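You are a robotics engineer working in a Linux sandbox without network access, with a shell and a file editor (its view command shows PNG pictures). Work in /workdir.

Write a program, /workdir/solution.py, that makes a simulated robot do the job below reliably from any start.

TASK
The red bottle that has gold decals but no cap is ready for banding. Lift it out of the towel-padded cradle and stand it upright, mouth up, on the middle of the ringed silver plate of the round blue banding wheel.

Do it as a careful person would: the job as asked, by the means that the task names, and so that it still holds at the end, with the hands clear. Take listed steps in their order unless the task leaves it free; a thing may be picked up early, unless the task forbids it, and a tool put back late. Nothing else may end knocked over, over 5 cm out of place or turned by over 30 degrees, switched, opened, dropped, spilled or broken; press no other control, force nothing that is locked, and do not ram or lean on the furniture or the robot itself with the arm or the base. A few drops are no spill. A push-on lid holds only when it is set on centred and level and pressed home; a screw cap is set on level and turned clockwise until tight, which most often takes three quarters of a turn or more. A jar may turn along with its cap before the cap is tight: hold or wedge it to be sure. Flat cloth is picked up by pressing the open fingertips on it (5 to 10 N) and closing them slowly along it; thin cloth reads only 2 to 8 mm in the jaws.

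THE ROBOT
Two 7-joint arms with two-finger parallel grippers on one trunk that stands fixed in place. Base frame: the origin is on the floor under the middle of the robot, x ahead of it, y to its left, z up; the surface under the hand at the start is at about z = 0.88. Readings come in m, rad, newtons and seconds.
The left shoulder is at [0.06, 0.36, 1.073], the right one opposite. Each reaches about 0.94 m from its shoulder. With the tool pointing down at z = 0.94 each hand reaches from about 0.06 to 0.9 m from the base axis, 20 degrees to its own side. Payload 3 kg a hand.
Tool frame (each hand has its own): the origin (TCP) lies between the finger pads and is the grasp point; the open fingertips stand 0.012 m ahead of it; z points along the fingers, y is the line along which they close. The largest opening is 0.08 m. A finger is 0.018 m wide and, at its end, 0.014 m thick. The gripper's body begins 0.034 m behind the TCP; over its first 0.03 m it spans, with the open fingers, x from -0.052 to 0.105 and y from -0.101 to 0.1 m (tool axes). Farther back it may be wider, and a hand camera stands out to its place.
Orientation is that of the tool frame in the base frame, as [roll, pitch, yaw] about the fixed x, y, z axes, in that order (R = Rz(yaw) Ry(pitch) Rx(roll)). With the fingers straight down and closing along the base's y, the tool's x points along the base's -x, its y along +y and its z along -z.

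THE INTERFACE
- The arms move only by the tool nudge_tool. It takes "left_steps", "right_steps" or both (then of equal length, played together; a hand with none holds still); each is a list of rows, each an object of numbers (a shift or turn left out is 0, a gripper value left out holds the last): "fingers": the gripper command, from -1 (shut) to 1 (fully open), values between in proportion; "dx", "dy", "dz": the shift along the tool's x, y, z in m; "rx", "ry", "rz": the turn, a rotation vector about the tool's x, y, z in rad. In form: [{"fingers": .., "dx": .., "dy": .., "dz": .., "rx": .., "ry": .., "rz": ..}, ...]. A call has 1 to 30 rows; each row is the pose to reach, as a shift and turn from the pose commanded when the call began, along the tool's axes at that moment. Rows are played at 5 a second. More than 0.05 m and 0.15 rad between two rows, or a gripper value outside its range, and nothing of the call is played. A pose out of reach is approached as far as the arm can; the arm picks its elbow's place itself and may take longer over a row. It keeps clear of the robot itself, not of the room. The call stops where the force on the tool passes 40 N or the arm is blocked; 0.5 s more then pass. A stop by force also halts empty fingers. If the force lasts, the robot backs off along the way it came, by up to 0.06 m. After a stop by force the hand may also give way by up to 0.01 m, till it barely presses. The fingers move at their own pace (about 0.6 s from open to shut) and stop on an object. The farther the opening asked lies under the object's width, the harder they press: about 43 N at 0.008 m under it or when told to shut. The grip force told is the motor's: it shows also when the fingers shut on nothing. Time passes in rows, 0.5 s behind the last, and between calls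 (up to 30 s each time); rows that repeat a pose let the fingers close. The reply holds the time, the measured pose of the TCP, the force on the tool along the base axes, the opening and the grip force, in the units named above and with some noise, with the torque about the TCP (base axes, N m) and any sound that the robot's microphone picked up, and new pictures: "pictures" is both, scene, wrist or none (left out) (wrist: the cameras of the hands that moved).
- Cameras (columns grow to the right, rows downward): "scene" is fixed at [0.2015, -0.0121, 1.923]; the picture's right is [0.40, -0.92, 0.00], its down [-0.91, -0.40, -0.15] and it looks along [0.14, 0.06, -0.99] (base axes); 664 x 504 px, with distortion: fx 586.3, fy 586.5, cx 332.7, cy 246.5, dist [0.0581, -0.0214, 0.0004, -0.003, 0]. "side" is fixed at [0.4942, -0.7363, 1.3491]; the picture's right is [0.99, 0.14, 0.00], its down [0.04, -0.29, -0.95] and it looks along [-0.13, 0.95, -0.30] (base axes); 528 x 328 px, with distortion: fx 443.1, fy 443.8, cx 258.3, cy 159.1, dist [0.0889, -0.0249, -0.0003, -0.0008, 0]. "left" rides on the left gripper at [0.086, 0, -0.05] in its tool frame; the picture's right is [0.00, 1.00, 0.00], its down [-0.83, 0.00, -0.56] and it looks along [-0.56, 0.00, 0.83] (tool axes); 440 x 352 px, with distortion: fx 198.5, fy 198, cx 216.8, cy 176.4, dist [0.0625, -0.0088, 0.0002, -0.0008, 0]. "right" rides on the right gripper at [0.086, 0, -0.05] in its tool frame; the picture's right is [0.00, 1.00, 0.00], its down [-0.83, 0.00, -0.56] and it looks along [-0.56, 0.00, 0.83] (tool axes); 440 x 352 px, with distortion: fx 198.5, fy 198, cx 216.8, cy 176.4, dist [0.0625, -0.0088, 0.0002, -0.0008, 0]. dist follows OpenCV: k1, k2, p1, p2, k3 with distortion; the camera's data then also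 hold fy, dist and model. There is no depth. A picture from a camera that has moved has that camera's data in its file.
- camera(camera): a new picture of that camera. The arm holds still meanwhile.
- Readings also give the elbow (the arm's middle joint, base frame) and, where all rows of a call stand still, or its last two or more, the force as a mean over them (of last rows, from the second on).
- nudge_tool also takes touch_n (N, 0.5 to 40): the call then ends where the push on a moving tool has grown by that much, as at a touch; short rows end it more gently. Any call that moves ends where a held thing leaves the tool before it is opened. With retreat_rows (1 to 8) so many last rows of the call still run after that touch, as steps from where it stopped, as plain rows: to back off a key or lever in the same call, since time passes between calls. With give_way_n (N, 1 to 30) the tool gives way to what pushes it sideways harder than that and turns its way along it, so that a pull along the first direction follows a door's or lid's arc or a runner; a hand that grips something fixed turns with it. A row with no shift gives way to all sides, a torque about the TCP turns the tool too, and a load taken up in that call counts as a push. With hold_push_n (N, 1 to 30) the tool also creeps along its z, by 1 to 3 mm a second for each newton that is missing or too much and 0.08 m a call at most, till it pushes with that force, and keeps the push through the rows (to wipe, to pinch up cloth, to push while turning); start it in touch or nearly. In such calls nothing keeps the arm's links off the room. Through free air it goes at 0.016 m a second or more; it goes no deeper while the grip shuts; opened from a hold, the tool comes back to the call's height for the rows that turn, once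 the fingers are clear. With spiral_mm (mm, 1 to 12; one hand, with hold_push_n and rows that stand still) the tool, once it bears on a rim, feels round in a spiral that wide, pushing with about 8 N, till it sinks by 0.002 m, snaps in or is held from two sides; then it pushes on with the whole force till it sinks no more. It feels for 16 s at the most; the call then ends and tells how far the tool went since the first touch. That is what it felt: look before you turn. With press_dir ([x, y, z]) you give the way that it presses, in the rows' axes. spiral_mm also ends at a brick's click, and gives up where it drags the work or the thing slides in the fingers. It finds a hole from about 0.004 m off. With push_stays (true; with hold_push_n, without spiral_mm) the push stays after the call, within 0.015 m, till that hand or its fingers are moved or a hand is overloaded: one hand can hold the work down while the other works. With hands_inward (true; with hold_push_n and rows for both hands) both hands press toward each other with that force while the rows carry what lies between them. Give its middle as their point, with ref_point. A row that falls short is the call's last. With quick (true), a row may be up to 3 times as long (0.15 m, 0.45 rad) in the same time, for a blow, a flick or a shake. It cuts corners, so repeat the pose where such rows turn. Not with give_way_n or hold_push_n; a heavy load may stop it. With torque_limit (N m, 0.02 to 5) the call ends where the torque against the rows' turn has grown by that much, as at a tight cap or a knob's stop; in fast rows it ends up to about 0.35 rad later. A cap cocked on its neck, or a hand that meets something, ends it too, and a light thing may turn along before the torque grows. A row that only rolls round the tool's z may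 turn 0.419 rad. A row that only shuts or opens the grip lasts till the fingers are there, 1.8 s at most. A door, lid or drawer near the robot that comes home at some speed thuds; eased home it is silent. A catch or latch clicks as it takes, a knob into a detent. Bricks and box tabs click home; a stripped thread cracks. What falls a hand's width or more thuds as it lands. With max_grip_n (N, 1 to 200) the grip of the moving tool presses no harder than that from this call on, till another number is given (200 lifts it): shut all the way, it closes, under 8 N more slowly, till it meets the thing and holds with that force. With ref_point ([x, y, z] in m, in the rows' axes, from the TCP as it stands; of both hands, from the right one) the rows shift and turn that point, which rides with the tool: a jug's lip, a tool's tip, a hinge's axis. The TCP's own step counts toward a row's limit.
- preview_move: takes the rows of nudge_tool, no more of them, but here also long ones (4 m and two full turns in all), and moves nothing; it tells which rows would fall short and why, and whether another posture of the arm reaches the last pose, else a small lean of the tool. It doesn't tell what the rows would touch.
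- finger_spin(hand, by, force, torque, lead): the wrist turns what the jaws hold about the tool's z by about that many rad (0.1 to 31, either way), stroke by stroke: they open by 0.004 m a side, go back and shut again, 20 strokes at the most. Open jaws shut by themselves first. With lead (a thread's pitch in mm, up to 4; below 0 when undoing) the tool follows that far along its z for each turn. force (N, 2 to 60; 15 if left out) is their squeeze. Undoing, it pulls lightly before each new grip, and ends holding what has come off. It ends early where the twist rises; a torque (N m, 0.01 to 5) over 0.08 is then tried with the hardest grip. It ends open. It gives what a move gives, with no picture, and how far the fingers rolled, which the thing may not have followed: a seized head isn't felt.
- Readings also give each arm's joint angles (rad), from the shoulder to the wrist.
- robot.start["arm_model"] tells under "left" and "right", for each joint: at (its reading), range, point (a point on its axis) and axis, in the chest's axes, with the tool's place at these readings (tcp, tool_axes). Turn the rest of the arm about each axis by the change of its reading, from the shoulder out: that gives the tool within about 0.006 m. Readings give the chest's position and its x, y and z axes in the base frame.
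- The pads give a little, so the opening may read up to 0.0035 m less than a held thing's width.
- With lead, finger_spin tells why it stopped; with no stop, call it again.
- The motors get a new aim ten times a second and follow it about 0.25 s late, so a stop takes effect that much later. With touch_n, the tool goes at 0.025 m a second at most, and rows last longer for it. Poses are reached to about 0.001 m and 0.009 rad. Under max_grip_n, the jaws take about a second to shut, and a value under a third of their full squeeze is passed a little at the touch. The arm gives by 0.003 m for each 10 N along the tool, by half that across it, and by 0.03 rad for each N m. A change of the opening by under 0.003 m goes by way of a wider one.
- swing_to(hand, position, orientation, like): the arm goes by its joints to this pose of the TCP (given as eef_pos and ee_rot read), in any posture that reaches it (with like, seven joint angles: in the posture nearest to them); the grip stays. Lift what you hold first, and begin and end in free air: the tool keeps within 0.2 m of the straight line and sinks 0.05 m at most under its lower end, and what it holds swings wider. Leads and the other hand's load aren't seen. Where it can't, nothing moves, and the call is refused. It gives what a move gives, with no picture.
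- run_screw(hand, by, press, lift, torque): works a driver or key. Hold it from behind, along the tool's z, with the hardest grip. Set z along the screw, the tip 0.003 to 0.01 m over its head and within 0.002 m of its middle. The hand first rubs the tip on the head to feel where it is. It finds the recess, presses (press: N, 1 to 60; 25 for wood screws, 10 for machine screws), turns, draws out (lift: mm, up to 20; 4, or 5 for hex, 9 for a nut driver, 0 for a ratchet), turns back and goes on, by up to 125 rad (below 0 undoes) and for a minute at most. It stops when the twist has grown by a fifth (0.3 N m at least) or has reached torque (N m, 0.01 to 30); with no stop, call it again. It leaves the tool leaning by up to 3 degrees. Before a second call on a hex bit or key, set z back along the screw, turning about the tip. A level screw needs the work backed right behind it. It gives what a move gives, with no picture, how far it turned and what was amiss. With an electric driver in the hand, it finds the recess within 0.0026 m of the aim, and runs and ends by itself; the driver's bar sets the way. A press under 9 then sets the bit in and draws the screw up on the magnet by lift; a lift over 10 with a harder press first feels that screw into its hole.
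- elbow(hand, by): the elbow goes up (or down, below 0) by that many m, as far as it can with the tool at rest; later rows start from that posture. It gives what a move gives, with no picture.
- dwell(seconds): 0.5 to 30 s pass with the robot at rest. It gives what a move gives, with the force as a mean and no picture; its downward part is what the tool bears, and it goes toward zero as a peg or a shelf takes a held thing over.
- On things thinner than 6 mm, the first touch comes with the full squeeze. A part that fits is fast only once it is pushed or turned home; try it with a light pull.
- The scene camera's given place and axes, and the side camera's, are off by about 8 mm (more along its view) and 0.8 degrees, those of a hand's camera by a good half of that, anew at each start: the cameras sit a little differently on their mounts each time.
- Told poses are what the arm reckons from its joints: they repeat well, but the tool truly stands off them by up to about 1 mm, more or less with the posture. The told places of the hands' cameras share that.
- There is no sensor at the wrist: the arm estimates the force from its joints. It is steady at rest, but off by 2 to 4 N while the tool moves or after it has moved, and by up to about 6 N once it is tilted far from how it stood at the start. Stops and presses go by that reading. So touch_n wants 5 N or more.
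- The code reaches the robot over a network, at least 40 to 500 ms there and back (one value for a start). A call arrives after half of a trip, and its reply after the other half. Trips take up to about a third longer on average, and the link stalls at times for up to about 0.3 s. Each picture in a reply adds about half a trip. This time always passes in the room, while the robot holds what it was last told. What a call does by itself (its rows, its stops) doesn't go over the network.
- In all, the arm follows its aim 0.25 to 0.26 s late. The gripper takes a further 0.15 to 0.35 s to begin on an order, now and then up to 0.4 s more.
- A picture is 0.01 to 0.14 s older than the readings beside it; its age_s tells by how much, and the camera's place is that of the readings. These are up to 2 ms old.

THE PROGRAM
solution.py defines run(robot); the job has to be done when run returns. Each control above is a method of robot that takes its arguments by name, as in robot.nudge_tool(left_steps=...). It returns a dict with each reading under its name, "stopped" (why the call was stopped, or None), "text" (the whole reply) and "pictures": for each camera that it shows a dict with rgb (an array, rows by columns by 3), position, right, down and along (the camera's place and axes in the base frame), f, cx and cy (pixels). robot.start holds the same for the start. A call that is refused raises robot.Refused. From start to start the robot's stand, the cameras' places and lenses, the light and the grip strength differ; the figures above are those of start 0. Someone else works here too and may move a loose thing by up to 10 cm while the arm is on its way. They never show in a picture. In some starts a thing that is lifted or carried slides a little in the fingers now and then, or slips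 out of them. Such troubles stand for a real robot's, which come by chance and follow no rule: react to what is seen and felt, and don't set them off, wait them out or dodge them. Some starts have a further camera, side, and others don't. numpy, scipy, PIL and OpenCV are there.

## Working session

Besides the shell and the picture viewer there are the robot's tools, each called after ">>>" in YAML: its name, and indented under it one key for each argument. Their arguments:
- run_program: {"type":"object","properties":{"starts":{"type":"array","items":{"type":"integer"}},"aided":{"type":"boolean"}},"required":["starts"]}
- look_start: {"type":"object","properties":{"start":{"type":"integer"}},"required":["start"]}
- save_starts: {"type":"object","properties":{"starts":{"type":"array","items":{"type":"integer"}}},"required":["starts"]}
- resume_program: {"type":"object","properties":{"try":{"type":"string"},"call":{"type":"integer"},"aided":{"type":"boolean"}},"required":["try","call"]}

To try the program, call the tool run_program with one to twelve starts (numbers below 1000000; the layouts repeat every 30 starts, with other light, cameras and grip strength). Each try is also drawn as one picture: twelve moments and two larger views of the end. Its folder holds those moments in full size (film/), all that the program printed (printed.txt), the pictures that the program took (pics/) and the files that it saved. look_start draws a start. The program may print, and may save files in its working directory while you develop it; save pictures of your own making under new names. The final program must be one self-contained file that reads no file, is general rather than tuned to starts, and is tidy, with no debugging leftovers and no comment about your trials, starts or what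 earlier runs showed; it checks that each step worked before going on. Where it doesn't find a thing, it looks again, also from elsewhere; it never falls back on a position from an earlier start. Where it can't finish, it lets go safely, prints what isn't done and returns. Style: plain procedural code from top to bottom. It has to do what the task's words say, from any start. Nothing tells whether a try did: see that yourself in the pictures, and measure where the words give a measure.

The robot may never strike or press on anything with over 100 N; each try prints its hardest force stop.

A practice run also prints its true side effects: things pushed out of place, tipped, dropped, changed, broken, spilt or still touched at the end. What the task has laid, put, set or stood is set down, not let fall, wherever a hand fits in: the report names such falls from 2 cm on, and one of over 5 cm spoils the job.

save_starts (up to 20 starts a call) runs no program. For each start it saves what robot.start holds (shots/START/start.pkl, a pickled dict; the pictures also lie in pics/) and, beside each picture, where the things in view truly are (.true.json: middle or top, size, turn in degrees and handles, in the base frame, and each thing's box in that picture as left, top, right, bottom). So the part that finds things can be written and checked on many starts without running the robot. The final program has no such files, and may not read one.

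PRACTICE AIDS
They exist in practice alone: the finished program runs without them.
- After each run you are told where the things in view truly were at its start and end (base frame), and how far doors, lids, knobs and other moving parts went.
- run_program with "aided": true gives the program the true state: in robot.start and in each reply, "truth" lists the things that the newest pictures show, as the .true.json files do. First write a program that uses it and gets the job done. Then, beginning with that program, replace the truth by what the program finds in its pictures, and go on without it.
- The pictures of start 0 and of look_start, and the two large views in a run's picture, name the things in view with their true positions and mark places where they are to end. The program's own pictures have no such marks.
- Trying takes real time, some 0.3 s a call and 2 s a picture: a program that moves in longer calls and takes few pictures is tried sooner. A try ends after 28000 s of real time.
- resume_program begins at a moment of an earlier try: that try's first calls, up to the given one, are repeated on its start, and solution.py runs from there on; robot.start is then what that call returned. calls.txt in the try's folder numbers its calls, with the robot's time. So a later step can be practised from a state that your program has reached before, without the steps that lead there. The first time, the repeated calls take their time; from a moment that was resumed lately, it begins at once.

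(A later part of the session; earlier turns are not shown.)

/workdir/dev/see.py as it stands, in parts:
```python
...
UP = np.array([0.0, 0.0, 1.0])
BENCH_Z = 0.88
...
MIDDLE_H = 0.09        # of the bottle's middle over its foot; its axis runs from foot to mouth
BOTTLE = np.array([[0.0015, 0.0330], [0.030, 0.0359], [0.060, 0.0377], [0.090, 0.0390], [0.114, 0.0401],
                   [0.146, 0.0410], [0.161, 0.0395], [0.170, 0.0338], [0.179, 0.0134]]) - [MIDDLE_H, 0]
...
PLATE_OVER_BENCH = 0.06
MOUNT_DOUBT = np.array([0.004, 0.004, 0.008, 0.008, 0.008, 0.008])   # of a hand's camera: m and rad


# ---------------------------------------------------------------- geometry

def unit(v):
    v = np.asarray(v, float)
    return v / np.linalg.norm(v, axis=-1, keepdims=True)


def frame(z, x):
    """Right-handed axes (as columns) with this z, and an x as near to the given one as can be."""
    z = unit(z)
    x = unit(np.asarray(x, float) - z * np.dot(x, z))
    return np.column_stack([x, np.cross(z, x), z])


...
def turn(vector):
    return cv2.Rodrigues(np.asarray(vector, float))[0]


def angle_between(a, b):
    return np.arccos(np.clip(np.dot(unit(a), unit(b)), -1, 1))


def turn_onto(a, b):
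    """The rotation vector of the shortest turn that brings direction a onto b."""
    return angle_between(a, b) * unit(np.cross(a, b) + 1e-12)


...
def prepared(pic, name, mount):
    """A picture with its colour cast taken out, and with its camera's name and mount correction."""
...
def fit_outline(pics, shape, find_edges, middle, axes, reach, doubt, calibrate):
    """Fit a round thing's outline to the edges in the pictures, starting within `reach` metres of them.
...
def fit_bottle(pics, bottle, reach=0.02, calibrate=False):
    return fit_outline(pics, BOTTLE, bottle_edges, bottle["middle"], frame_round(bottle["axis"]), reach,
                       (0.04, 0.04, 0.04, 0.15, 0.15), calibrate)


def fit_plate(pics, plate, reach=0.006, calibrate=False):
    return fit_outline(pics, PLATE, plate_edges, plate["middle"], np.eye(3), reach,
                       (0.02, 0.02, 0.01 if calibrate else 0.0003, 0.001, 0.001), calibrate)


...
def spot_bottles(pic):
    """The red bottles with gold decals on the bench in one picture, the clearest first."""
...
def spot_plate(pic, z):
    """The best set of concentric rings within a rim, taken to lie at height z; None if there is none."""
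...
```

View /workdir/dev/v.png

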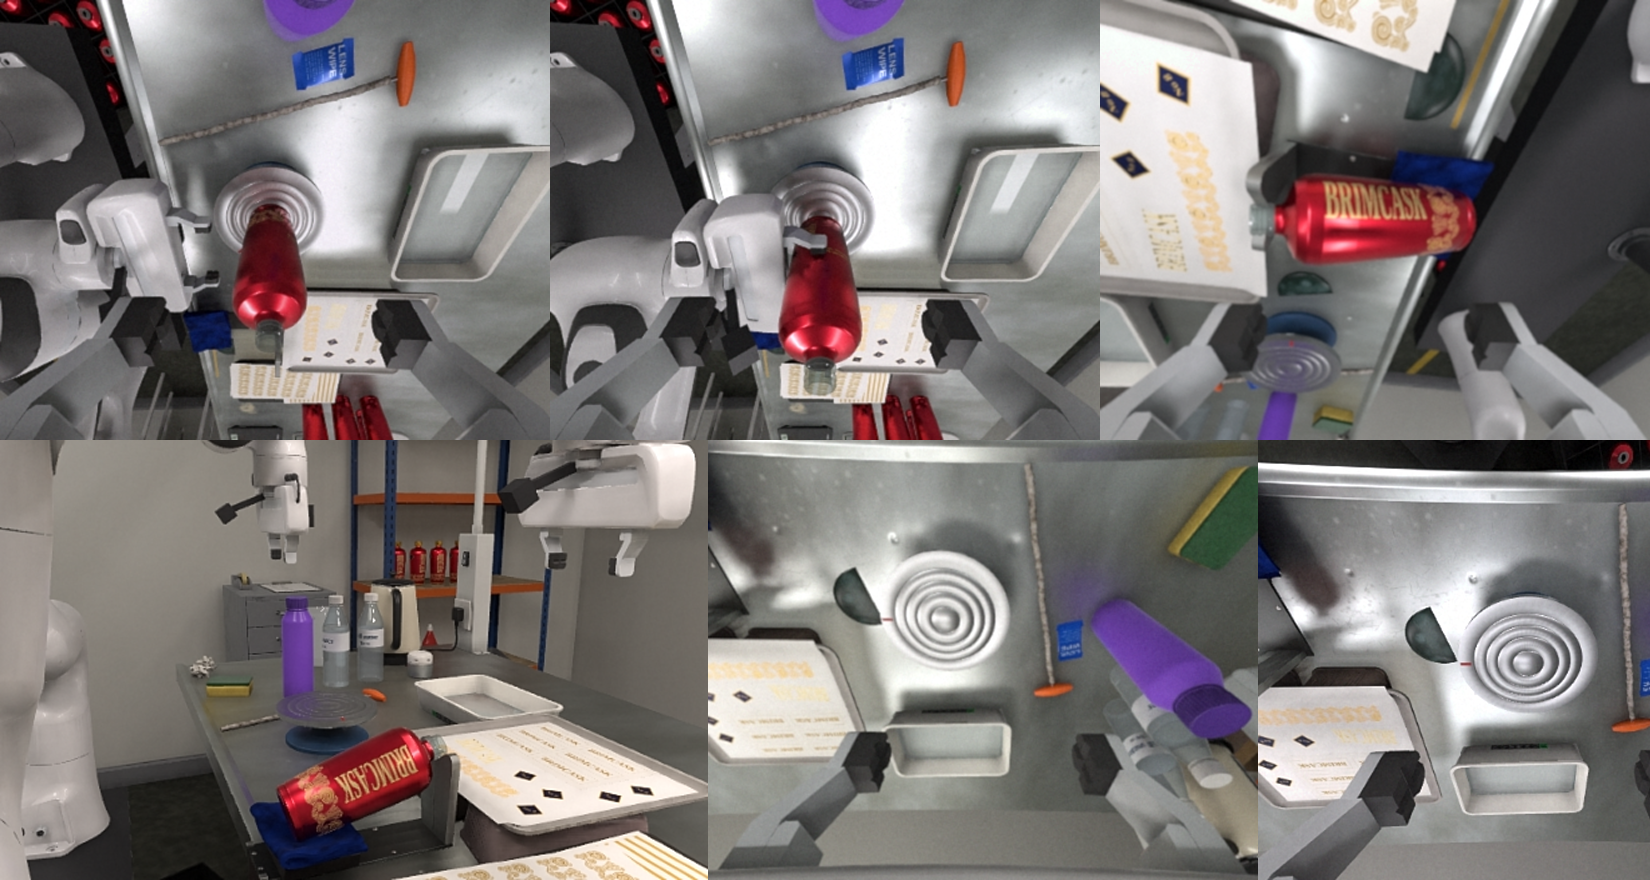

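```bash
cd /workdir && cat > dev/act.py <<'E'


# ---------------------------------------------------------------- moving and looking

def command(rig, name, **arguments):
    """Call the robot and keep its readings; gives why the call was stopped, or None."""
    reply = getattr(rig["robot"], name)(**arguments)
    rig["now"].update(reply)
    return reply["stopped"]


def picture(rig, camera):
    command(rig, "camera", camera=camera)
    return prepared(rig["now"]["pictures"][camera], camera, rig["mounts"][camera])


def tool_pose(rig, hand):
    axes = Rotation.from_euler("xyz", rig["now"][hand + "_ee_rot"]).as_matrix()
    return np.array(rig["now"][hand + "_eef_pos"]), axes


def tool_down(heading):
    return frame(-UP, [np.cos(heading), np.sin(heading), 0])


def middle_heading(rig, hand, position):
    """The heading of a downward tool at which the wrist is in the middle of its range."""
    arm = rig["robot"].start["arm_model"][hand]
    outward = position - np.array(arm["point"][1]) - rig["now"]["chest position"]
    return np.arctan2(outward[1], outward[0]) + np.pi - np.mean(arm["range"][6])


def attitude(rig, hand, position, axes):
    """The tool's heading, counted as the wrist can turn to it, and its lean away from straight down."""
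    lean = turn_onto(axes.T @ -UP, UP)
    down = axes @ turn(-lean)
    middle = middle_heading(rig, hand, position)
    return np.r_[middle + (np.arctan2(down[1, 0], down[0, 0]) - middle + np.pi) % (2 * np.pi) - np.pi, lean]


def row_to(rig, hand, position, axes):
    here, here_axes = tool_pose(rig, hand)
    change = np.r_[(position - here) @ here_axes, Rotation.from_matrix(here_axes.T @ axes).as_rotvec()]
    return dict(zip(("dx", "dy", "dz", "rx", "ry", "rz"), change.tolist()))


def move(rig, hand, position, axes=None, step=0.035, swing=0.12, **options):
    """Go along a straight line, `step` m and `swing` rad a row at most; gives why it stopped, or None."""
    here, here_axes = tool_pose(rig, hand)
    first = attitude(rig, hand, here, here_axes)
    last = first if axes is None else attitude(rig, hand, position, axes)
    turning = abs(last[0] - first[0]) + np.linalg.norm(last[1:] - first[1:])
    count = int(max(np.linalg.norm(position - here) / step, turning / swing)) + 1
    way = list(zip(np.linspace(here, position, count + 1), np.linspace(first, last, count + 1)))[1:]
    for begin in range(0, count, 30):
        rows = [row_to(rig, hand, at, tool_down(turned[0]) @ turn(turned[1:])) for at, turned in way[begin:begin + 30]]
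        stopped = command(rig, "nudge_tool", **{hand + "_steps": rows}, **options)
        if stopped:
            return stopped
    return None


def travel(rig, hand, position, axes=None, **pace):
    """A move through free air, which must not be stopped."""
    stopped = move(rig, hand, position, axes, **pace)
    if stopped:
        raise RuntimeError(f"the {hand} hand was {stopped}")


def reach_exactly(rig, hand, position, axes, **pace):
    """A move through free air, with what it fell short by made up."""
    for _ in range(3):
        travel(rig, hand, position, axes, **pace)
        here, here_axes = tool_pose(rig, hand)
        off = np.linalg.norm(here - position)
        askew = Rotation.from_matrix(here_axes.T @ axes).magnitude()
        if off < 0.0007 and askew < 0.006:
            return
    if off > 0.004 or askew > 0.03:
        raise RuntimeError(f"the {hand} hand cannot reach its pose")


def rise(rig, hand):
    here = tool_pose(rig, hand)[0]
    if here[2] < CLEAR_Z - 0.01:
        travel(rig, hand, np.r_[here[:2], CLEAR_Z])


def view(rig, hand, target, distance, axes):
    """Take a picture of a point with a hand's camera, from that distance and with these tool axes."""
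    position = target - axes @ (CAMERA_PLACE + distance * CAMERA_LOOK)
    travel(rig, hand, position, axes)
    return picture(rig, hand)


def opening(rig):
    return rig["now"]["right_grip_width"]


def set_fingers(rig, fingers):
    command(rig, "nudge_tool", right_steps=[{"fingers": fingers}])


# ---------------------------------------------------------------- the wheel

def is_plate(plate):
    return plate["rings"] > 0.4 and plate["matched"] > 0.3


def find_plate(rig):
    """A first place of the plate, from the fixed camera or else from the left hand as it goes over the bench."""
    for lookout in (None, (0.5, 0.5), (0.5, 0.2), (0.7, 0.35)):
        if lookout:
            travel(rig, "left", np.r_[lookout, CLEAR_Z + 0.08], tool_down(np.pi))
        for camera in ("scene", "left"):
            plate = spot_plate(picture(rig, camera), BENCH_Z + PLATE_OVER_BENCH)
            if is_plate(plate):
                return plate
    raise RuntimeError("the banding wheel is nowhere to be seen")


def watch(rig, plate):
    """Bring the left hand to where it sees the plate and what is held over it, and take a picture."""
    return view(rig, "left", plate["middle"], 0.43, tool_down(np.pi / 2))


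def measure_plate(rig):
    """The plate's middle from three views of the left camera, which stays to watch it."""
    plate = find_plate(rig)
    straight_down = tool_down(np.pi) @ turn(turn_onto(CAMERA_LOOK, UP))
    pics = [view(rig, "left", plate["middle"], 0.35, tool_down(np.pi)),
            view(rig, "left", plate["middle"], 0.33, straight_down), watch(rig, plate)]
    spots = [spot_plate(pic, plate["middle"][2]) for pic in pics]
    mean = np.mean([spot["middle"] for spot in spots], axis=0)
    if max(np.linalg.norm(spot["middle"] - mean) for spot in spots) > 0.02:
        raise RuntimeError("the views of the wheel do not agree")
    plate = fit_plate(pics, {"middle": mean}, 0.012, calibrate=True)
    if plate["matched"] < 0.4:
        raise RuntimeError("the plate's rim does not show clearly")
    return plate


def plate_stayed(pic, plate):
    again = fit_plate([pic], plate, 0.004)
    return again["matched"] > 0.25 and np.linalg.norm(again["middle"] - plate["middle"]) < 0.006


def follow_plate(rig, plate):
    """Look whether the wheel is still in its place, and measure it anew if it is not."""
    again = spot_plate(picture(rig, "left"), plate["middle"][2])
    if is_plate(again) and np.linalg.norm(again["middle"] - plate["middle"]) < 0.005:
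        return plate
    again = spot_plate(watch(rig, again if is_plate(again) else find_plate(rig)), plate["middle"][2])
    if not is_plate(again):
        raise RuntimeError("the wheel was lost from sight")
    return again


# ---------------------------------------------------------------- taking the bottle

def find_bottle(rig):
    """A first pose of the bottle, from any camera, with the right hand going over the bench if need be."""
    for lookout in (None, (0.6, -0.35), (0.45, -0.3), (0.4, -0.05), (0.65, -0.05)):
        if lookout:
            travel(rig, "right", np.r_[lookout, CLEAR_Z + 0.08], tool_down(np.pi))
        for camera in rig["mounts"]:
            for bottle in spot_bottles(picture(rig, camera)):
                if bottle["matched"] > 0.55 and (bottle["on_towel"] or rig["touched"]):
                    return bottle
    raise RuntimeError("the decorated bottle is nowhere to be seen")


def nearest_bottle(pic, bottle):
    bottles = [other for other in spot_bottles(pic) if np.linalg.norm(other["middle"] - bottle["middle"]) < 0.2]
    if not bottles:
        raise RuntimeError("the bottle was lost from sight")
    return min(bottles, key=lambda other: np.linalg.norm(other["middle"] - bottle["middle"]))


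def grasp_pose(bottle):
    """From above, just under the bottle's balance point, with the hand's camera toward the mouth."""
    axes = frame(bottle["axis"] * bottle["axis"][2] - UP, bottle["axis"])
    return bottle["middle"] + (GRIP_H - MIDDLE_H) * bottle["axis"], axes


def measure_bottle(rig):
    """The bottle's pose from three views of the right camera, which ends above the grasp."""
    rise(rig, "right")
    bottle, pics = find_bottle(rig), []
    for turned, distance in ((2.7, 0.30), (1.4, 0.26)):
        heading = attitude(rig, "right", *grasp_pose(bottle))[0]
        heading += np.copysign(turned, middle_heading(rig, "right", bottle["middle"]) - heading)
        pics.append(view(rig, "right", bottle["middle"], distance, tool_down(heading)))
        bottle = nearest_bottle(pics[-1], bottle)
    position, axes = grasp_pose(bottle)
    travel(rig, "right", position - 0.11 * axes[:, 2], axes)
    pics.append(picture(rig, "right"))
    bottle = fit_bottle(pics, bottle, calibrate=True)
    if not all(bottle_stayed(pic, bottle) for pic in pics):
        raise RuntimeError("the views of the bottle do not agree")
    return bottle


def bottle_stayed(pic, bottle):
    again = fit_bottle([pic], bottle, 0.008)
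    return again["matched"] > 0.45 and np.linalg.norm(again["middle"] - bottle["middle"]) < 0.008


def grasp(rig, bottle):
    """Lower the open jaws round the bottle till the palm touches it, and shut them."""
    position, axes = grasp_pose(bottle)
    inward = axes[:, 2]
    reach_exactly(rig, "right", position - 0.06 * inward, axes)
    if not bottle_stayed(picture(rig, "right"), bottle):
        raise RuntimeError("the bottle has moved")
    rig["touched"] = True
    if not move(rig, "right", position - 0.02 * inward, axes, step=0.005, touch_n=8):
        move(rig, "right", position + 0.008 * inward, axes, step=0.002, touch_n=8)
    here = tool_pose(rig, "right")[0]
    if (position - here) @ inward > 0.012:
        travel(rig, "right", here - 0.08 * inward)
        raise RuntimeError("a finger met something on the way in")
    travel(rig, "right", here - 0.002 * inward)
    set_fingers(rig, -1)
    if not 0.07 < opening(rig) < 0.079:
        raise RuntimeError("the jaws did not shut on the bottle")
    rig["held"] = {"middle": np.array([MIDDLE_H - GRIP_H, 0, 0.004]), "axis": np.array([1.0, 0, 0])}


# ---------------------------------------------------------------- standing it on the wheel

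def held_bottle(rig):
    position, axes = tool_pose(rig, "right")
    return {"middle": position + axes @ rig["held"]["middle"], "axis": axes @ rig["held"]["axis"]}


def foot_of(bottle):
    return bottle["middle"] - MIDDLE_H * bottle["axis"]


def upright_pose(rig, foot):
    """The pose of the tool in which the held bottle is upright with its foot at that point."""
    axes = frame([1, 0, 0], UP)
    axes = turn(turn_onto(axes @ rig["held"]["axis"], UP)) @ axes
    return foot - axes @ foot_of(rig["held"]), axes


def carry(rig, position, axes=None, step=0.02):
    travel(rig, "right", position, axes, step=step, swing=0.08)
    if opening(rig) < 0.06:
        raise RuntimeError("the bottle slipped out of the jaws")


def see_in_hand(rig, pic):
    """Update how the bottle sits in the jaws: it can slide and swivel between them, but stays centred."""
    position, axes = tool_pose(rig, "right")
    expected = held_bottle(rig)
    seen = fit_outline([pic], BOTTLE, bottle_edges, expected["middle"], frame(expected["axis"], axes[:, 1]),
                       0.025, (0.0003, 0.01, 0.02, 0.2, 0.005), False)
    if seen["matched"] < 0.35:
        raise RuntimeError("the held bottle does not show clearly")
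    rig["held"] = {"middle": (seen["middle"] - position) @ axes, "axis": seen["axis"] @ axes}


def lift_and_right(rig, plate):
    carry(rig, tool_pose(rig, "right")[0] + 0.09 * UP, step=0.01)
    here = tool_pose(rig, "right")[0]
    toward = unit((plate["middle"] - here) * [1, 1, 0])
    carry(rig, here + 0.05 * toward + 0.02 * UP, upright_pose(rig, here)[1])


def set_down(rig, plate):
    for _ in range(4):
        plate = follow_plate(rig, plate)
        carry(rig, *upright_pose(rig, plate["middle"] + 0.03 * UP))
        pic = picture(rig, "left")
        if not plate_stayed(pic, plate):
            carry(rig, *upright_pose(rig, plate["middle"] + [0, -0.17, 0.05]))
            continue
        see_in_hand(rig, pic)
        reach_exactly(rig, "right", *upright_pose(rig, plate["middle"] + 0.015 * UP), step=0.01)
        see_in_hand(rig, picture(rig, "left"))
        touched = move(rig, "right", *upright_pose(rig, plate["middle"] - 0.012 * UP), step=0.002, touch_n=8)
        pic = picture(rig, "left")
        see_in_hand(rig, pic)
        off = foot_of(held_bottle(rig)) - plate["middle"]
        if touched and plate_stayed(pic, plate) and np.linalg.norm(off[:2]) < 0.005 and abs(off[2]) < 0.01:
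            return plate
        carry(rig, tool_pose(rig, "right")[0] + 0.03 * UP, step=0.01)
    raise RuntimeError("the bottle did not come down on the middle of the plate")


def release(rig):
    """Open, go down to where the bottle is slimmer, and draw the jaws off it."""
    foot = foot_of(held_bottle(rig))
    set_fingers(rig, 1)
    rig["held"] = None
    here, axes = tool_pose(rig, "right")
    here[2] = min(here[2], foot[2] + 0.066)
    travel(rig, "right", here, step=0.004)
    travel(rig, "right", here - 0.02 * axes[:, 2], step=0.003)
    travel(rig, "right", here - 0.10 * axes[:, 2] + 0.02 * UP, step=0.015)


def stands_on_plate(rig, plate):
    pics = [picture(rig, "left"), picture(rig, "right")]
    bottle = fit_bottle(pics, {"middle": plate["middle"] + MIDDLE_H * UP, "axis": UP})
    off = foot_of(bottle) - fit_plate(pics, plate, 0.004)["middle"]
    return (plate_stayed(pics[0], plate) and bottle["matched"] > 0.5 and angle_between(bottle["axis"], UP) < 0.08
            and np.linalg.norm(off[:2]) < 0.008 and abs(off[2]) < 0.015)


def run(robot):
    cameras = [name for name in ("scene", "side", "right", "left") if name in robot.start["pictures"]]
    rig = {"robot": robot, "now": dict(robot.start), "held": None, "touched": False,
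           "mounts": {name: np.zeros(6) for name in cameras}}
    for _ in range(3):
        try:
            plate = measure_plate(rig)
            grasp(rig, measure_bottle(rig))
            lift_and_right(rig, plate)
            plate = set_down(rig, plate)
            release(rig)
            print("Done" if stands_on_plate(rig, plate) else "Not sure")
            return
        except RuntimeError as trouble:
            print("Trouble:", trouble)
            if rig["held"]:
                command(rig, "dwell", seconds=2)
                picture(rig, "scene")
                picture(rig, "left")
                picture(rig, "right")
                return
E
python3 - <<'E'
s=open('/workdir/dev/see.py').read()
s=s.replace("""of a hand's camera: m and rad
""","""of a hand's camera: m and rad
CAMERA_PLACE = np.array([0.086, 0.0, -0.05])     # of a hand's camera, in the tool's frame
CAMERA_LOOK = np.array([-0.5636, 0.0, 0.826])
CLEAR_Z = BENCH_Z + 0.30                         # a hand this high clears what is on the bench
GRIP_H = 0.08          # higher up the bottle is too wide for the jaws, lower down it swivels in them
""")
open('/workdir/dev/see.py','w').write(s)
E
cat > dev/spy.py <<'E'


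# ======== development wrapper
import pickle, functools, traceback
np.set_printoptions(precision=4, suppress=True, linewidth=250)
_run, _LOG, _PICS, _T = run, open("log.txt", "a"), [], {}
def _w(*a):
    _LOG.write(" ".join(map(str, a)) + "\n"); _LOG.flush()
def _truth(r):
    o = ""
    for x in r.get("truth") or []:
        if x["name"] == "decorated bottle": o += f" B{x['centre']} t{x['tilt']}"; _T["b"] = np.array(x["centre"])
        if x["name"] == "banding wheel" and "top" in x: o += f" W{x['top']}"; _T["w"] = np.array(x["top"])
    return o
class _Spy:
    def __init__(s, robot):
        s._r = robot; s.start = robot.start; s.Refused = robot.Refused; s.n = 0; _w("start", _truth(robot.start))
    def __getattr__(s, name):
        def call(**k):
            r = getattr(s._r, name)(**k); s.n += 1
            if name == "camera":
                _PICS.append(dict(r["pictures"][k["camera"]], cam=k["camera"], n=s.n, truth=r.get("truth")))
                _w(s.n, "camera", k["camera"], _truth(r))
            elif name == "preview_move":
                _w(s.n, name, {a: b for a, b in r.items() if a not in ("truth", "pictures")})
            else:
                h = "left" if "left_steps" in k or k.get("hand") == "left" else "right"
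                t = r["text"]; snd = [l for l in t.split("\n") if "sound" in l.lower() or "hear" in l.lower()]
                _w(s.n, r["time_s"], name[:5], h[0], len(k.get(h + "_steps", [])), "p", r[h + "_eef_pos"], "r", r[h + "_ee_rot"],
                   *(("F", r["right_wrist_force"], "w", r["right_grip_width"], r["right_grip_force"]) if h == "right" else ()),
                   _truth(r), (r["stopped"] or "")[:110], *snd)
            return r
        return call
def _fmt(v):
    if isinstance(v, dict): return "{" + " ".join(f"{a}={np.round(b, 4) if not isinstance(b, bool) else b}" for a, b in v.items()) + "}"
    if isinstance(v, list): return "[" + " ".join(map(_fmt, v)) + "]"
    return str(v)
_depth = [0]
def _trace(name, leaf):
    f = globals()[name]
    def g(*a, **k):
        if not leaf: _w("##", name)
        _depth[0] += leaf
        try: r = f(*a, **k)
        finally: _depth[0] -= leaf
        if r is not None and _depth[0] == 0: _w("   ", name, "->", _fmt(r))
        if name == "see_in_hand": _w("    held", _fmt(a[0]["held"]), "foot", foot_of(held_bottle(a[0])))
        if name in ("measure_plate", "measure_bottle"): _w("    mounts", {n: np.round(1000 * m, 1).tolist() for n, m in a[0]["mounts"].items() if m.any()})
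        return r
    globals()[name] = g
for _n in ("spot_bottles", "spot_plate", "fit_outline"): _trace(_n, 1)
for _n in ("measure_plate", "measure_bottle", "grasp", "lift_and_right", "set_down", "release", "stands_on_plate", "see_in_hand", "follow_plate", "let_go", "stow"):
    if _n in globals(): _trace(_n, 0)
def run(robot):
    try: _run(_Spy(robot))
    except Exception: _w(traceback.format_exc()); raise
    finally: pickle.dump(_PICS, open("pics.pkl", "wb"))
E
cat > dev/mk.sh <<'E'
#!/bin/sh
cd /workdir; if [ "$1" = final ]; then cat dev/see.py dev/act.py > solution.py; else cat dev/see.py dev/act.py dev/spy.py $1 > solution.py; fi; python3 -m py_compile solution.py; python3 -m pyflakes solution.py 2>/dev/null; wc -l solution.py
E
chmod +x dev/mk.sh; dev/mk.sh
```

```text
704 solution.py
```

>>> run_program:
  starts: [9,10]
  aided: true

```text
start 9: the program crashed; ended at 10 s after 8 calls; force stops 0; side effects: none; picture: runs/007_start9/film.png
truly, at the start (base frame, m): decorated bottle middle [0.376, -0.107, 0.97], turned -65.0 degrees; banding wheel top [0.45, 0.25, 0.943], turned -90.0 degrees; lid middle [0.475, 0.515, 1.09], turned -90.0 degrees; seal decal middle [0.6, -0.16, 0.936], its own corners [[0.58, -0.146, 0.936], [0.586, -0.18, 0.936], [0.62, -0.174, 0.937], [0.614, -0.14, 0.936]], 100% lying open; lid middle [0.585, 0.575, 1.083], turned -90.0 degrees; seal decal middle [0.602, -0.105, 0.936], its own corners [[0.59, -0.085, 0.937], [0.581, -0.117, 0.937], [0.614, -0.126, 0.936], [0.623, -0.093, 0.936]], 100% lying open; seal decal middle [0.548, -0.184, 0.936], its own corners [[0.525, -0.178, 0.937], [0.542, -0.207, 0.936], [0.571, -0.19, 0.937], [0.554, -0.161, 0.936]], 100% lying open; seal decal middle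 [0.66, -0.189, 0.936], its own corners [[0.645, -0.17, 0.937], [0.641, -0.204, 0.936], [0.675, -0.208, 0.937], [0.679, -0.174, 0.937]], 100% lying open; white tray liner middle [0.628, -0.078, 0.937], its own corners [[0.484, 0.057, 0.945], [0.484, -0.213, 0.946], [0.773, -0.213, 0.936], [0.773, 0.057, 0.936]], 100% lying open; decal tray middle [0.641, -0.078, 0.938], turned -90.0 degrees; band decal middle [0.547, -0.06, 0.936], its own corners [[0.527, 0.027, 0.937], [0.531, -0.149, 0.937], [0.567, -0.148, 0.937], [0.563, 0.028, 0.937]], 100% lying open; pink tub middle [0.59, -0.178, 0.906], turned -101.0 degrees; seal decal middle [0.71, -0.188, 0.936], its own corners [[0.691, -0.174, 0.937], [0.696, -0.208, 0.936], [0.729, -0.202, 0.937], [0.724, -0.169, 0.936]], 100% lying open; banding wheel plate middle [0.45, 0.25, 0.938], turned to -0.0 degrees (shut 0.0, open 360.0); lid middle [0.68, 0.59, 1.083], turned -50.0 degrees; name decal middle [0.595, -0.01, 0.936], its own corners [[0.576, -0.054, 0.936], [0.608, -0.056, 0.937], [0.614, 0.034, 0.936], [0.582, 0.036, 0.936]], 100% lying open
truly, at the end (base frame, m): decorated bottle middle [0.376, -0.107, 0.97], turned -65.0 degrees; banding wheel top [0.45, 0.25, 0.943], turned -90.0 degrees; lid middle [0.475, 0.515, 1.09], turned -90.0 degrees; lid middle [0.585, 0.575, 1.083], turned -90.0 degrees; seal decal middle [0.6, -0.16, 0.936], its own corners [[0.58, -0.146, 0.936], [0.586, -0.18, 0.936], [0.62, -0.174, 0.937], [0.614, -0.14, 0.936]], 100% lying open; seal decal middle [0.602, -0.105, 0.936], its own corners [[0.59, -0.085, 0.937], [0.581, -0.117, 0.937], [0.614, -0.126, 0.936], [0.623, -0.093, 0.936]], 100% lying open; seal decal middle [0.548, -0.184, 0.936], its own corners [[0.525, -0.178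, 0.937], [0.542, -0.207, 0.936], [0.571, -0.19, 0.937], [0.554, -0.161, 0.936]], 100% lying open; seal decal middle [0.66, -0.189, 0.936], its own corners [[0.645, -0.17, 0.937], [0.641, -0.204, 0.936], [0.675, -0.208, 0.937], [0.679, -0.174, 0.937]], 100% lying open; white tray liner middle [0.628, -0.078, 0.937], its own corners [[0.484, 0.057, 0.945], [0.484, -0.213, 0.946], [0.773, -0.213, 0.936], [0.773, 0.057, 0.936]], 100% lying open; decal tray middle [0.641, -0.078, 0.938], turned -90.0 degrees; drinking flask middle [0.475, 0.515, 0.989], turned -90.0 degrees; band decal middle [0.547, -0.06, 0.936], its own corners [[0.527, 0.027, 0.937], [0.531, -0.149, 0.937], [0.567, -0.148, 0.937], [0.563, 0.028, 0.937]], 100% lying open; pink tub middle [0.59, -0.178, 0.906], turned -101.0 degrees; seal decal middle [0.71, -0.188, 0.936], its own corners [[0.691, -0.174, 0.937], [0.696, -0.208, 0.936], [0.729, -0.202, 0.937], [0.724, -0.169, 0.936]], 100% lying open; name decal middle [0.595, -0.01, 0.936], its own corners [[0.576, -0.054, 0.936], [0.608, -0.056, 0.937], [0.614, 0.034, 0.936], [0.582, 0.036, 0.936]], 100% lying open; name decal sheet middle [0.702, -0.055, 0.937], its own corners [[0.631, 0.047, 0.937], [0.638, -0.162, 0.937], [0.773, -0.158, 0.937], [0.766, 0.052, 0.936]], 100% lying open
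truly, parts that move: banding wheel plate turns from 0 (shut) to 360 (open) degrees: -0 at the start, -0 to -0 on the way, -0 at the end
ack (most recent call last):
  File "<frozen runpy>", line 203, in _run_module_as_main
  File "<frozen runpy>", line 88, in _run_code
  File "solution.py", line 702, in run
    try: _run(_Spy(robot))
         ~~~~^^^^^^^^^^^^^
  File "solution.py", line 634, in run
    grasp(rig, measure_bottle(rig))
               ~~~~~~~~~~~~~~^^^^^
  File "solution.py", line 691, in g
    try: r = f(*a, **k)
             ~^^^^^^^^^
  File "solution.py", line 503, in measure_bottle
    bottle, pics = find_bottle(rig), []
                   ~~~~~~~~~~~^^^^^
  File "solution.py", line 481, in find_bottle
    for bottle in spot_bottles(picture(rig, camera)):
                  ~~~~~~~~~~~~^^^^^^^^^^^^^^^^^^^^^^
  File "solution.py", line 693, in g
    if r is not None and _depth[0] == 0: _w("   ", name, "->", _fmt(r))
                                                               ~~~~^^^
  File "solution.py", line 683, in _fmt
    if isinstance(v, list): return "[" + " ".join(map(_fmt, v)) + "]"
                                         ~~~~~~~~^^^^^^^^^^^^^^
  File "solution.py", line 682, in _fmt
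    if isinstance(v, dict): return "{" + " ".join(f"{a}={np.round(b, 4) if not isinstance(b, bool) else b}" for a, b in v.items()) + "}"
                                         ~~~~~~~~^^^^^^^^^^^^^^^^^^^^^^^^^^^^^^^^^^^^^^^^^^^^^^^^^^^^^^^^^^^^^^^^^^^^^^^^^^^^^^^^^
  File "solution.py", line 682, in <genexpr>
    if isinstance(v, dict): return "{" + " ".join(f"{a}={np.round(b, 4) if not isinstance(b, bool) else b}" for a, b in v.items()) + "}"
                                                         ~~~~~~~~^^^^^^
    return _wrapfunc(a, 'round', decimals=decimals, out=out)
    return _wrapit(obj, method, *args, **kwds)
    result = getattr(arr, method)(*args, **kwds)
numpy._core._exceptions._UFuncOutputCastingError: Cannot cast ufunc 'multiply' output from dtype('float64') to dtype('bool') with casting rule 'same_kind'

start 10: the program crashed; ended at 13 s after 8 calls; force stops 0; side effects: none; picture: runs/007_start10/film.png
truly, at the start (base frame, m): decorated bottle middle [0.426, -0.107, 0.97], turned -65.0 degrees; banding wheel top [0.5, 0.25, 0.943], turned -90.0 degrees; lid middle [0.525, 0.515, 1.09], turned -90.0 degrees; lid middle [0.635, 0.575, 1.083], turned -90.0 degrees; band decal middle [0.597, -0.06, 0.936], its own corners [[0.577, 0.028, 0.937], [0.581, -0.148, 0.937], [0.617, -0.147, 0.937], [0.613, 0.028, 0.937]], 100% lying open; drinking flask middle [0.525, 0.515, 0.989], turned -90.0 degrees; seal decal middle [0.652, -0.105, 0.936], its own corners [[0.64, -0.084, 0.937], [0.631, -0.117, 0.937], [0.664, -0.126, 0.936], [0.673, -0.093, 0.936]], 100% lying open; seal decal middle [0.598, -0.184, 0.936], its own corners [[0.575, -0.178, 0.937], [0.592, -0.207, 0.936], [0.621, -0.19, 0.937], [0.604, -0.161, 0.936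]], 100% lying open; name decal middle [0.645, -0.01, 0.936], its own corners [[0.626, -0.054, 0.936], [0.658, -0.056, 0.937], [0.664, 0.034, 0.936], [0.632, 0.036, 0.936]], 100% lying open; seal decal middle [0.65, -0.16, 0.936], its own corners [[0.63, -0.146, 0.936], [0.636, -0.18, 0.936], [0.67, -0.174, 0.937], [0.664, -0.14, 0.936]], 100% lying open; lid middle [0.73, 0.59, 1.083], turned -50.0 degrees; white tray liner middle [0.678, -0.078, 0.937], its own corners [[0.534, 0.057, 0.945], [0.534, -0.213, 0.946], [0.823, -0.213, 0.936], [0.823, 0.057, 0.936]], 100% lying open; decal tray middle [0.691, -0.078, 0.938], turned -90.0 degrees; pink tub middle [0.64, -0.177, 0.906], turned -101.0 degrees; water bottle middle [0.635, 0.575, 0.984], turned -90.0 degrees; grey tub middle [0.676, -0.034, 0.906], turned -90.0 degrees
truly, at the end (base frame, m): decorated bottle middle [0.426, -0.107, 0.97], turned -65.0 degrees; banding wheel top [0.5, 0.25, 0.943], turned -90.0 degrees; lid middle [0.525, 0.515, 1.09], turned -90.0 degrees; band decal middle [0.597, -0.06, 0.936], its own corners [[0.577, 0.028, 0.937], [0.581, -0.148, 0.937], [0.617, -0.147, 0.937], [0.613, 0.028, 0.937]], 100% lying open; seal decal middle [0.652, -0.105, 0.936], its own corners [[0.64, -0.084, 0.937], [0.631, -0.117, 0.937], [0.664, -0.126, 0.936], [0.673, -0.093, 0.936]], 100% lying open; seal decal middle [0.598, -0.184, 0.936], its own corners [[0.575, -0.178, 0.937], [0.592, -0.207, 0.936], [0.621, -0.19, 0.937], [0.604, -0.161, 0.936]], 100% lying open; name decal middle [0.645, -0.01, 0.936], its own corners [[0.626, -0.054, 0.936], [0.658, -0.056, 0.937], [0.664, 0.034, 0.936], [0.632, 0.036, 0.936]], 100% lying open; seal decal middle [0.65, -0.16, 0.936], its own corners [[0.63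, -0.146, 0.936], [0.636, -0.18, 0.936], [0.67, -0.174, 0.937], [0.664, -0.14, 0.936]], 100% lying open; lid middle [0.635, 0.575, 1.083], turned -90.0 degrees; white tray liner middle [0.678, -0.078, 0.937], its own corners [[0.534, 0.057, 0.945], [0.534, -0.213, 0.946], [0.823, -0.213, 0.936], [0.823, 0.057, 0.936]], 100% lying open; decal tray middle [0.691, -0.078, 0.938], turned -90.0 degrees; pink tub middle [0.64, -0.177, 0.906], turned -101.0 degrees; drinking flask middle [0.525, 0.515, 0.989], turned -90.0 degrees; grey tub middle [0.676, -0.034, 0.906], turned -90.0 degrees; seal decal middle [0.71, -0.189, 0.936], its own corners [[0.695, -0.17, 0.937], [0.691, -0.204, 0.936], [0.725, -0.208, 0.937], [0.729, -0.174, 0.937]], 100% lying open; name decal sheet middle [0.752, -0.055, 0.937], its own corners [[0.681, 0.048, 0.937], [0.688, -0.162, 0.937], [0.823, -0.158, 0.937], [0.816, 0.052, 0.936]], 100% lying open
truly, parts that move: banding wheel plate turns from 0 (shut) to 360 (open) degrees: -0 at the start, -0 to -0 on the way, -0 at the end
ack (most recent call last):
  File "<frozen runpy>", line 203, in _run_module_as_main
  File "<frozen runpy>", line 88, in _run_code
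  File "solution.py", line 702, in run
    try: _run(_Spy(robot))
         ~~~~^^^^^^^^^^^^^
  File "solution.py", line 634, in run
    grasp(rig, measure_bottle(rig))
               ~~~~~~~~~~~~~~^^^^^
  File "solution.py", line 691, in g
    try: r = f(*a, **k)
             ~^^^^^^^^^
  File "solution.py", line 503, in measure_bottle
    bottle, pics = find_bottle(rig), []
                   ~~~~~~~~~~~^^^^^
  File "solution.py", line 481, in find_bottle
    for bottle in spot_bottles(picture(rig, camera)):
                  ~~~~~~~~~~~~^^^^^^^^^^^^^^^^^^^^^^
  File "solution.py", line 693, in g
    if r is not None and _depth[0] == 0: _w("   ", name, "->", _fmt(r))
                                                               ~~~~^^^
  File "solution.py", line 683, in _fmt
    if isinstance(v, list): return "[" + " ".join(map(_fmt, v)) + "]"
                                         ~~~~~~~~^^^^^^^^^^^^^^
  File "solution.py", line 682, in _fmt
    if isinstance(v, dict): return "{" + " ".join(f"{a}={np.round(b, 4) if not isinstance(b, bool) else b}" for a, b in v.items()) + "}"
                                         ~~~~~~~~^^^^^^^^^^^^^^^^^^^^^^^^^^^^^^^^^^^^^^^^^^^^^^^^^^^^^^^^^^^^^^^^^^^^^^^^^^^^^^^^^
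  File "solution.py", line 682, in <genexpr>
    if isinstance(v, dict): return "{" + " ".join(f"{a}={np.round(b, 4) if not isinstance(b, bool) else b}" for a, b in v.items()) + "}"
                                                         ~~~~~~~~^^^^^^
    return _wrapfunc(a, 'round', decimals=decimals, out=out)
    return _wrapit(obj, method, *args, **kwds)
    result = getattr(arr, method)(*args, **kwds)
numpy._core._exceptions._UFuncOutputCastingError: Cannot cast ufunc 'multiply' output from dtype('float64') to dtype('bool') with casting rule 'same_kind'
```

```bash
cd /workdir && sed -i 's/isinstance(b, bool)/isinstance(b, (bool, np.bool_))/' dev/spy.py && dev/mk.sh
```

```text
704 solution.py
```

>>> run_program:
  starts: [9]
  aided: true

```text
start 9: the program ran to its end; ended at 52 s after 38 calls; force stops 0; side effects: none; picture: runs/008_start9/film.png
truly, at the start (base frame, m): decorated bottle middle [0.376, -0.107, 0.97], turned -65.0 degrees; banding wheel top [0.45, 0.25, 0.943], turned -90.0 degrees; lid middle [0.475, 0.515, 1.09], turned -90.0 degrees; seal decal middle [0.6, -0.16, 0.936], its own corners [[0.58, -0.146, 0.936], [0.586, -0.18, 0.936], [0.62, -0.174, 0.937], [0.614, -0.14, 0.936]], 100% lying open; lid middle [0.585, 0.575, 1.083], turned -90.0 degrees; seal decal middle [0.602, -0.105, 0.936], its own corners [[0.59, -0.085, 0.937], [0.581, -0.117, 0.937], [0.614, -0.126, 0.936], [0.623, -0.093, 0.936]], 100% lying open; seal decal middle [0.548, -0.184, 0.936], its own corners [[0.525, -0.178, 0.937], [0.542, -0.207, 0.936], [0.571, -0.19, 0.937], [0.554, -0.161, 0.936]], 100% lying open; seal decal middle [0.66, -0.189, 0.936], its own corners [[0.645, -0.17, 0.937], [0.641, -0.204, 0.936], [0.675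, -0.208, 0.937], [0.679, -0.174, 0.937]], 100% lying open; white tray liner middle [0.628, -0.078, 0.937], its own corners [[0.484, 0.057, 0.945], [0.484, -0.213, 0.946], [0.773, -0.213, 0.936], [0.773, 0.057, 0.936]], 100% lying open; decal tray middle [0.641, -0.078, 0.938], turned -90.0 degrees; band decal middle [0.547, -0.06, 0.936], its own corners [[0.527, 0.027, 0.937], [0.531, -0.149, 0.937], [0.567, -0.148, 0.937], [0.563, 0.028, 0.937]], 100% lying open; pink tub middle [0.59, -0.178, 0.906], turned -101.0 degrees; seal decal middle [0.71, -0.188, 0.936], its own corners [[0.691, -0.174, 0.937], [0.696, -0.208, 0.936], [0.729, -0.202, 0.937], [0.724, -0.169, 0.936]], 100% lying open; banding wheel plate middle [0.45, 0.25, 0.938], turned to -0.0 degrees (shut 0.0, open 360.0); lid middle [0.68, 0.59, 1.083], turned -50.0 degrees; name decal middle [0.595, -0.01, 0.936], its own corners [[0.576, -0.054, 0.936], [0.608, -0.056, 0.937], [0.614, 0.034, 0.936], [0.582, 0.036, 0.936]], 100% lying open
truly, at the end (base frame, m): decorated bottle middle [0.449, 0.25, 1.045], turned -30.0 degrees; banding wheel top [0.45, 0.25, 0.943], turned -91.0 degrees; banding wheel plate middle [0.45, 0.25, 0.938], turned to -0.7 degrees (shut 0.0, open 360.0); banding wheel middle [0.45, 0.25, 0.9], turned -90.0 degrees; lid middle [0.475, 0.515, 1.09], turned -90.0 degrees; large rubber squeegee middle [0.449, 0.099, 0.883], turned -76.0 degrees; bottle swab middle [0.456, 0.399, 0.886], turned 15.0 degrees; lid middle [0.585, 0.575, 1.083], turned -90.0 degrees; drinking flask middle [0.475, 0.515, 0.989], turned -90.0 degrees; wipe sachet middle [0.519, 0.456, 0.882]; lid middle [0.68, 0.59, 1.083], turned -50.0 degrees; water bottle middle [0.585, 0.575, 0.984], turned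 -90.0 degrees; name decal middle [0.595, -0.01, 0.936], its own corners [[0.576, -0.054, 0.936], [0.608, -0.056, 0.937], [0.614, 0.034, 0.936], [0.582, 0.036, 0.936]], 100% lying open; band decal middle [0.547, -0.06, 0.936], its own corners [[0.527, 0.027, 0.937], [0.531, -0.149, 0.937], [0.567, -0.148, 0.937], [0.563, 0.028, 0.937]], 100% lying open; blue towel middle [0.305, -0.097, 0.914], its own corners [[0.353, -0.034, 0.905], [0.355, -0.162, 0.914], [0.352, -0.155, 0.923], [0.345, -0.025, 0.911]], 51% lying open; grey tub middle [0.626, -0.034, 0.906], turned -90.0 degrees
truly, parts that move: banding wheel plate turns from 0 (shut) to 360 (open) degrees: -0 at the start, -0.7 to -0 on the way, -0.7 at the end
Done
```

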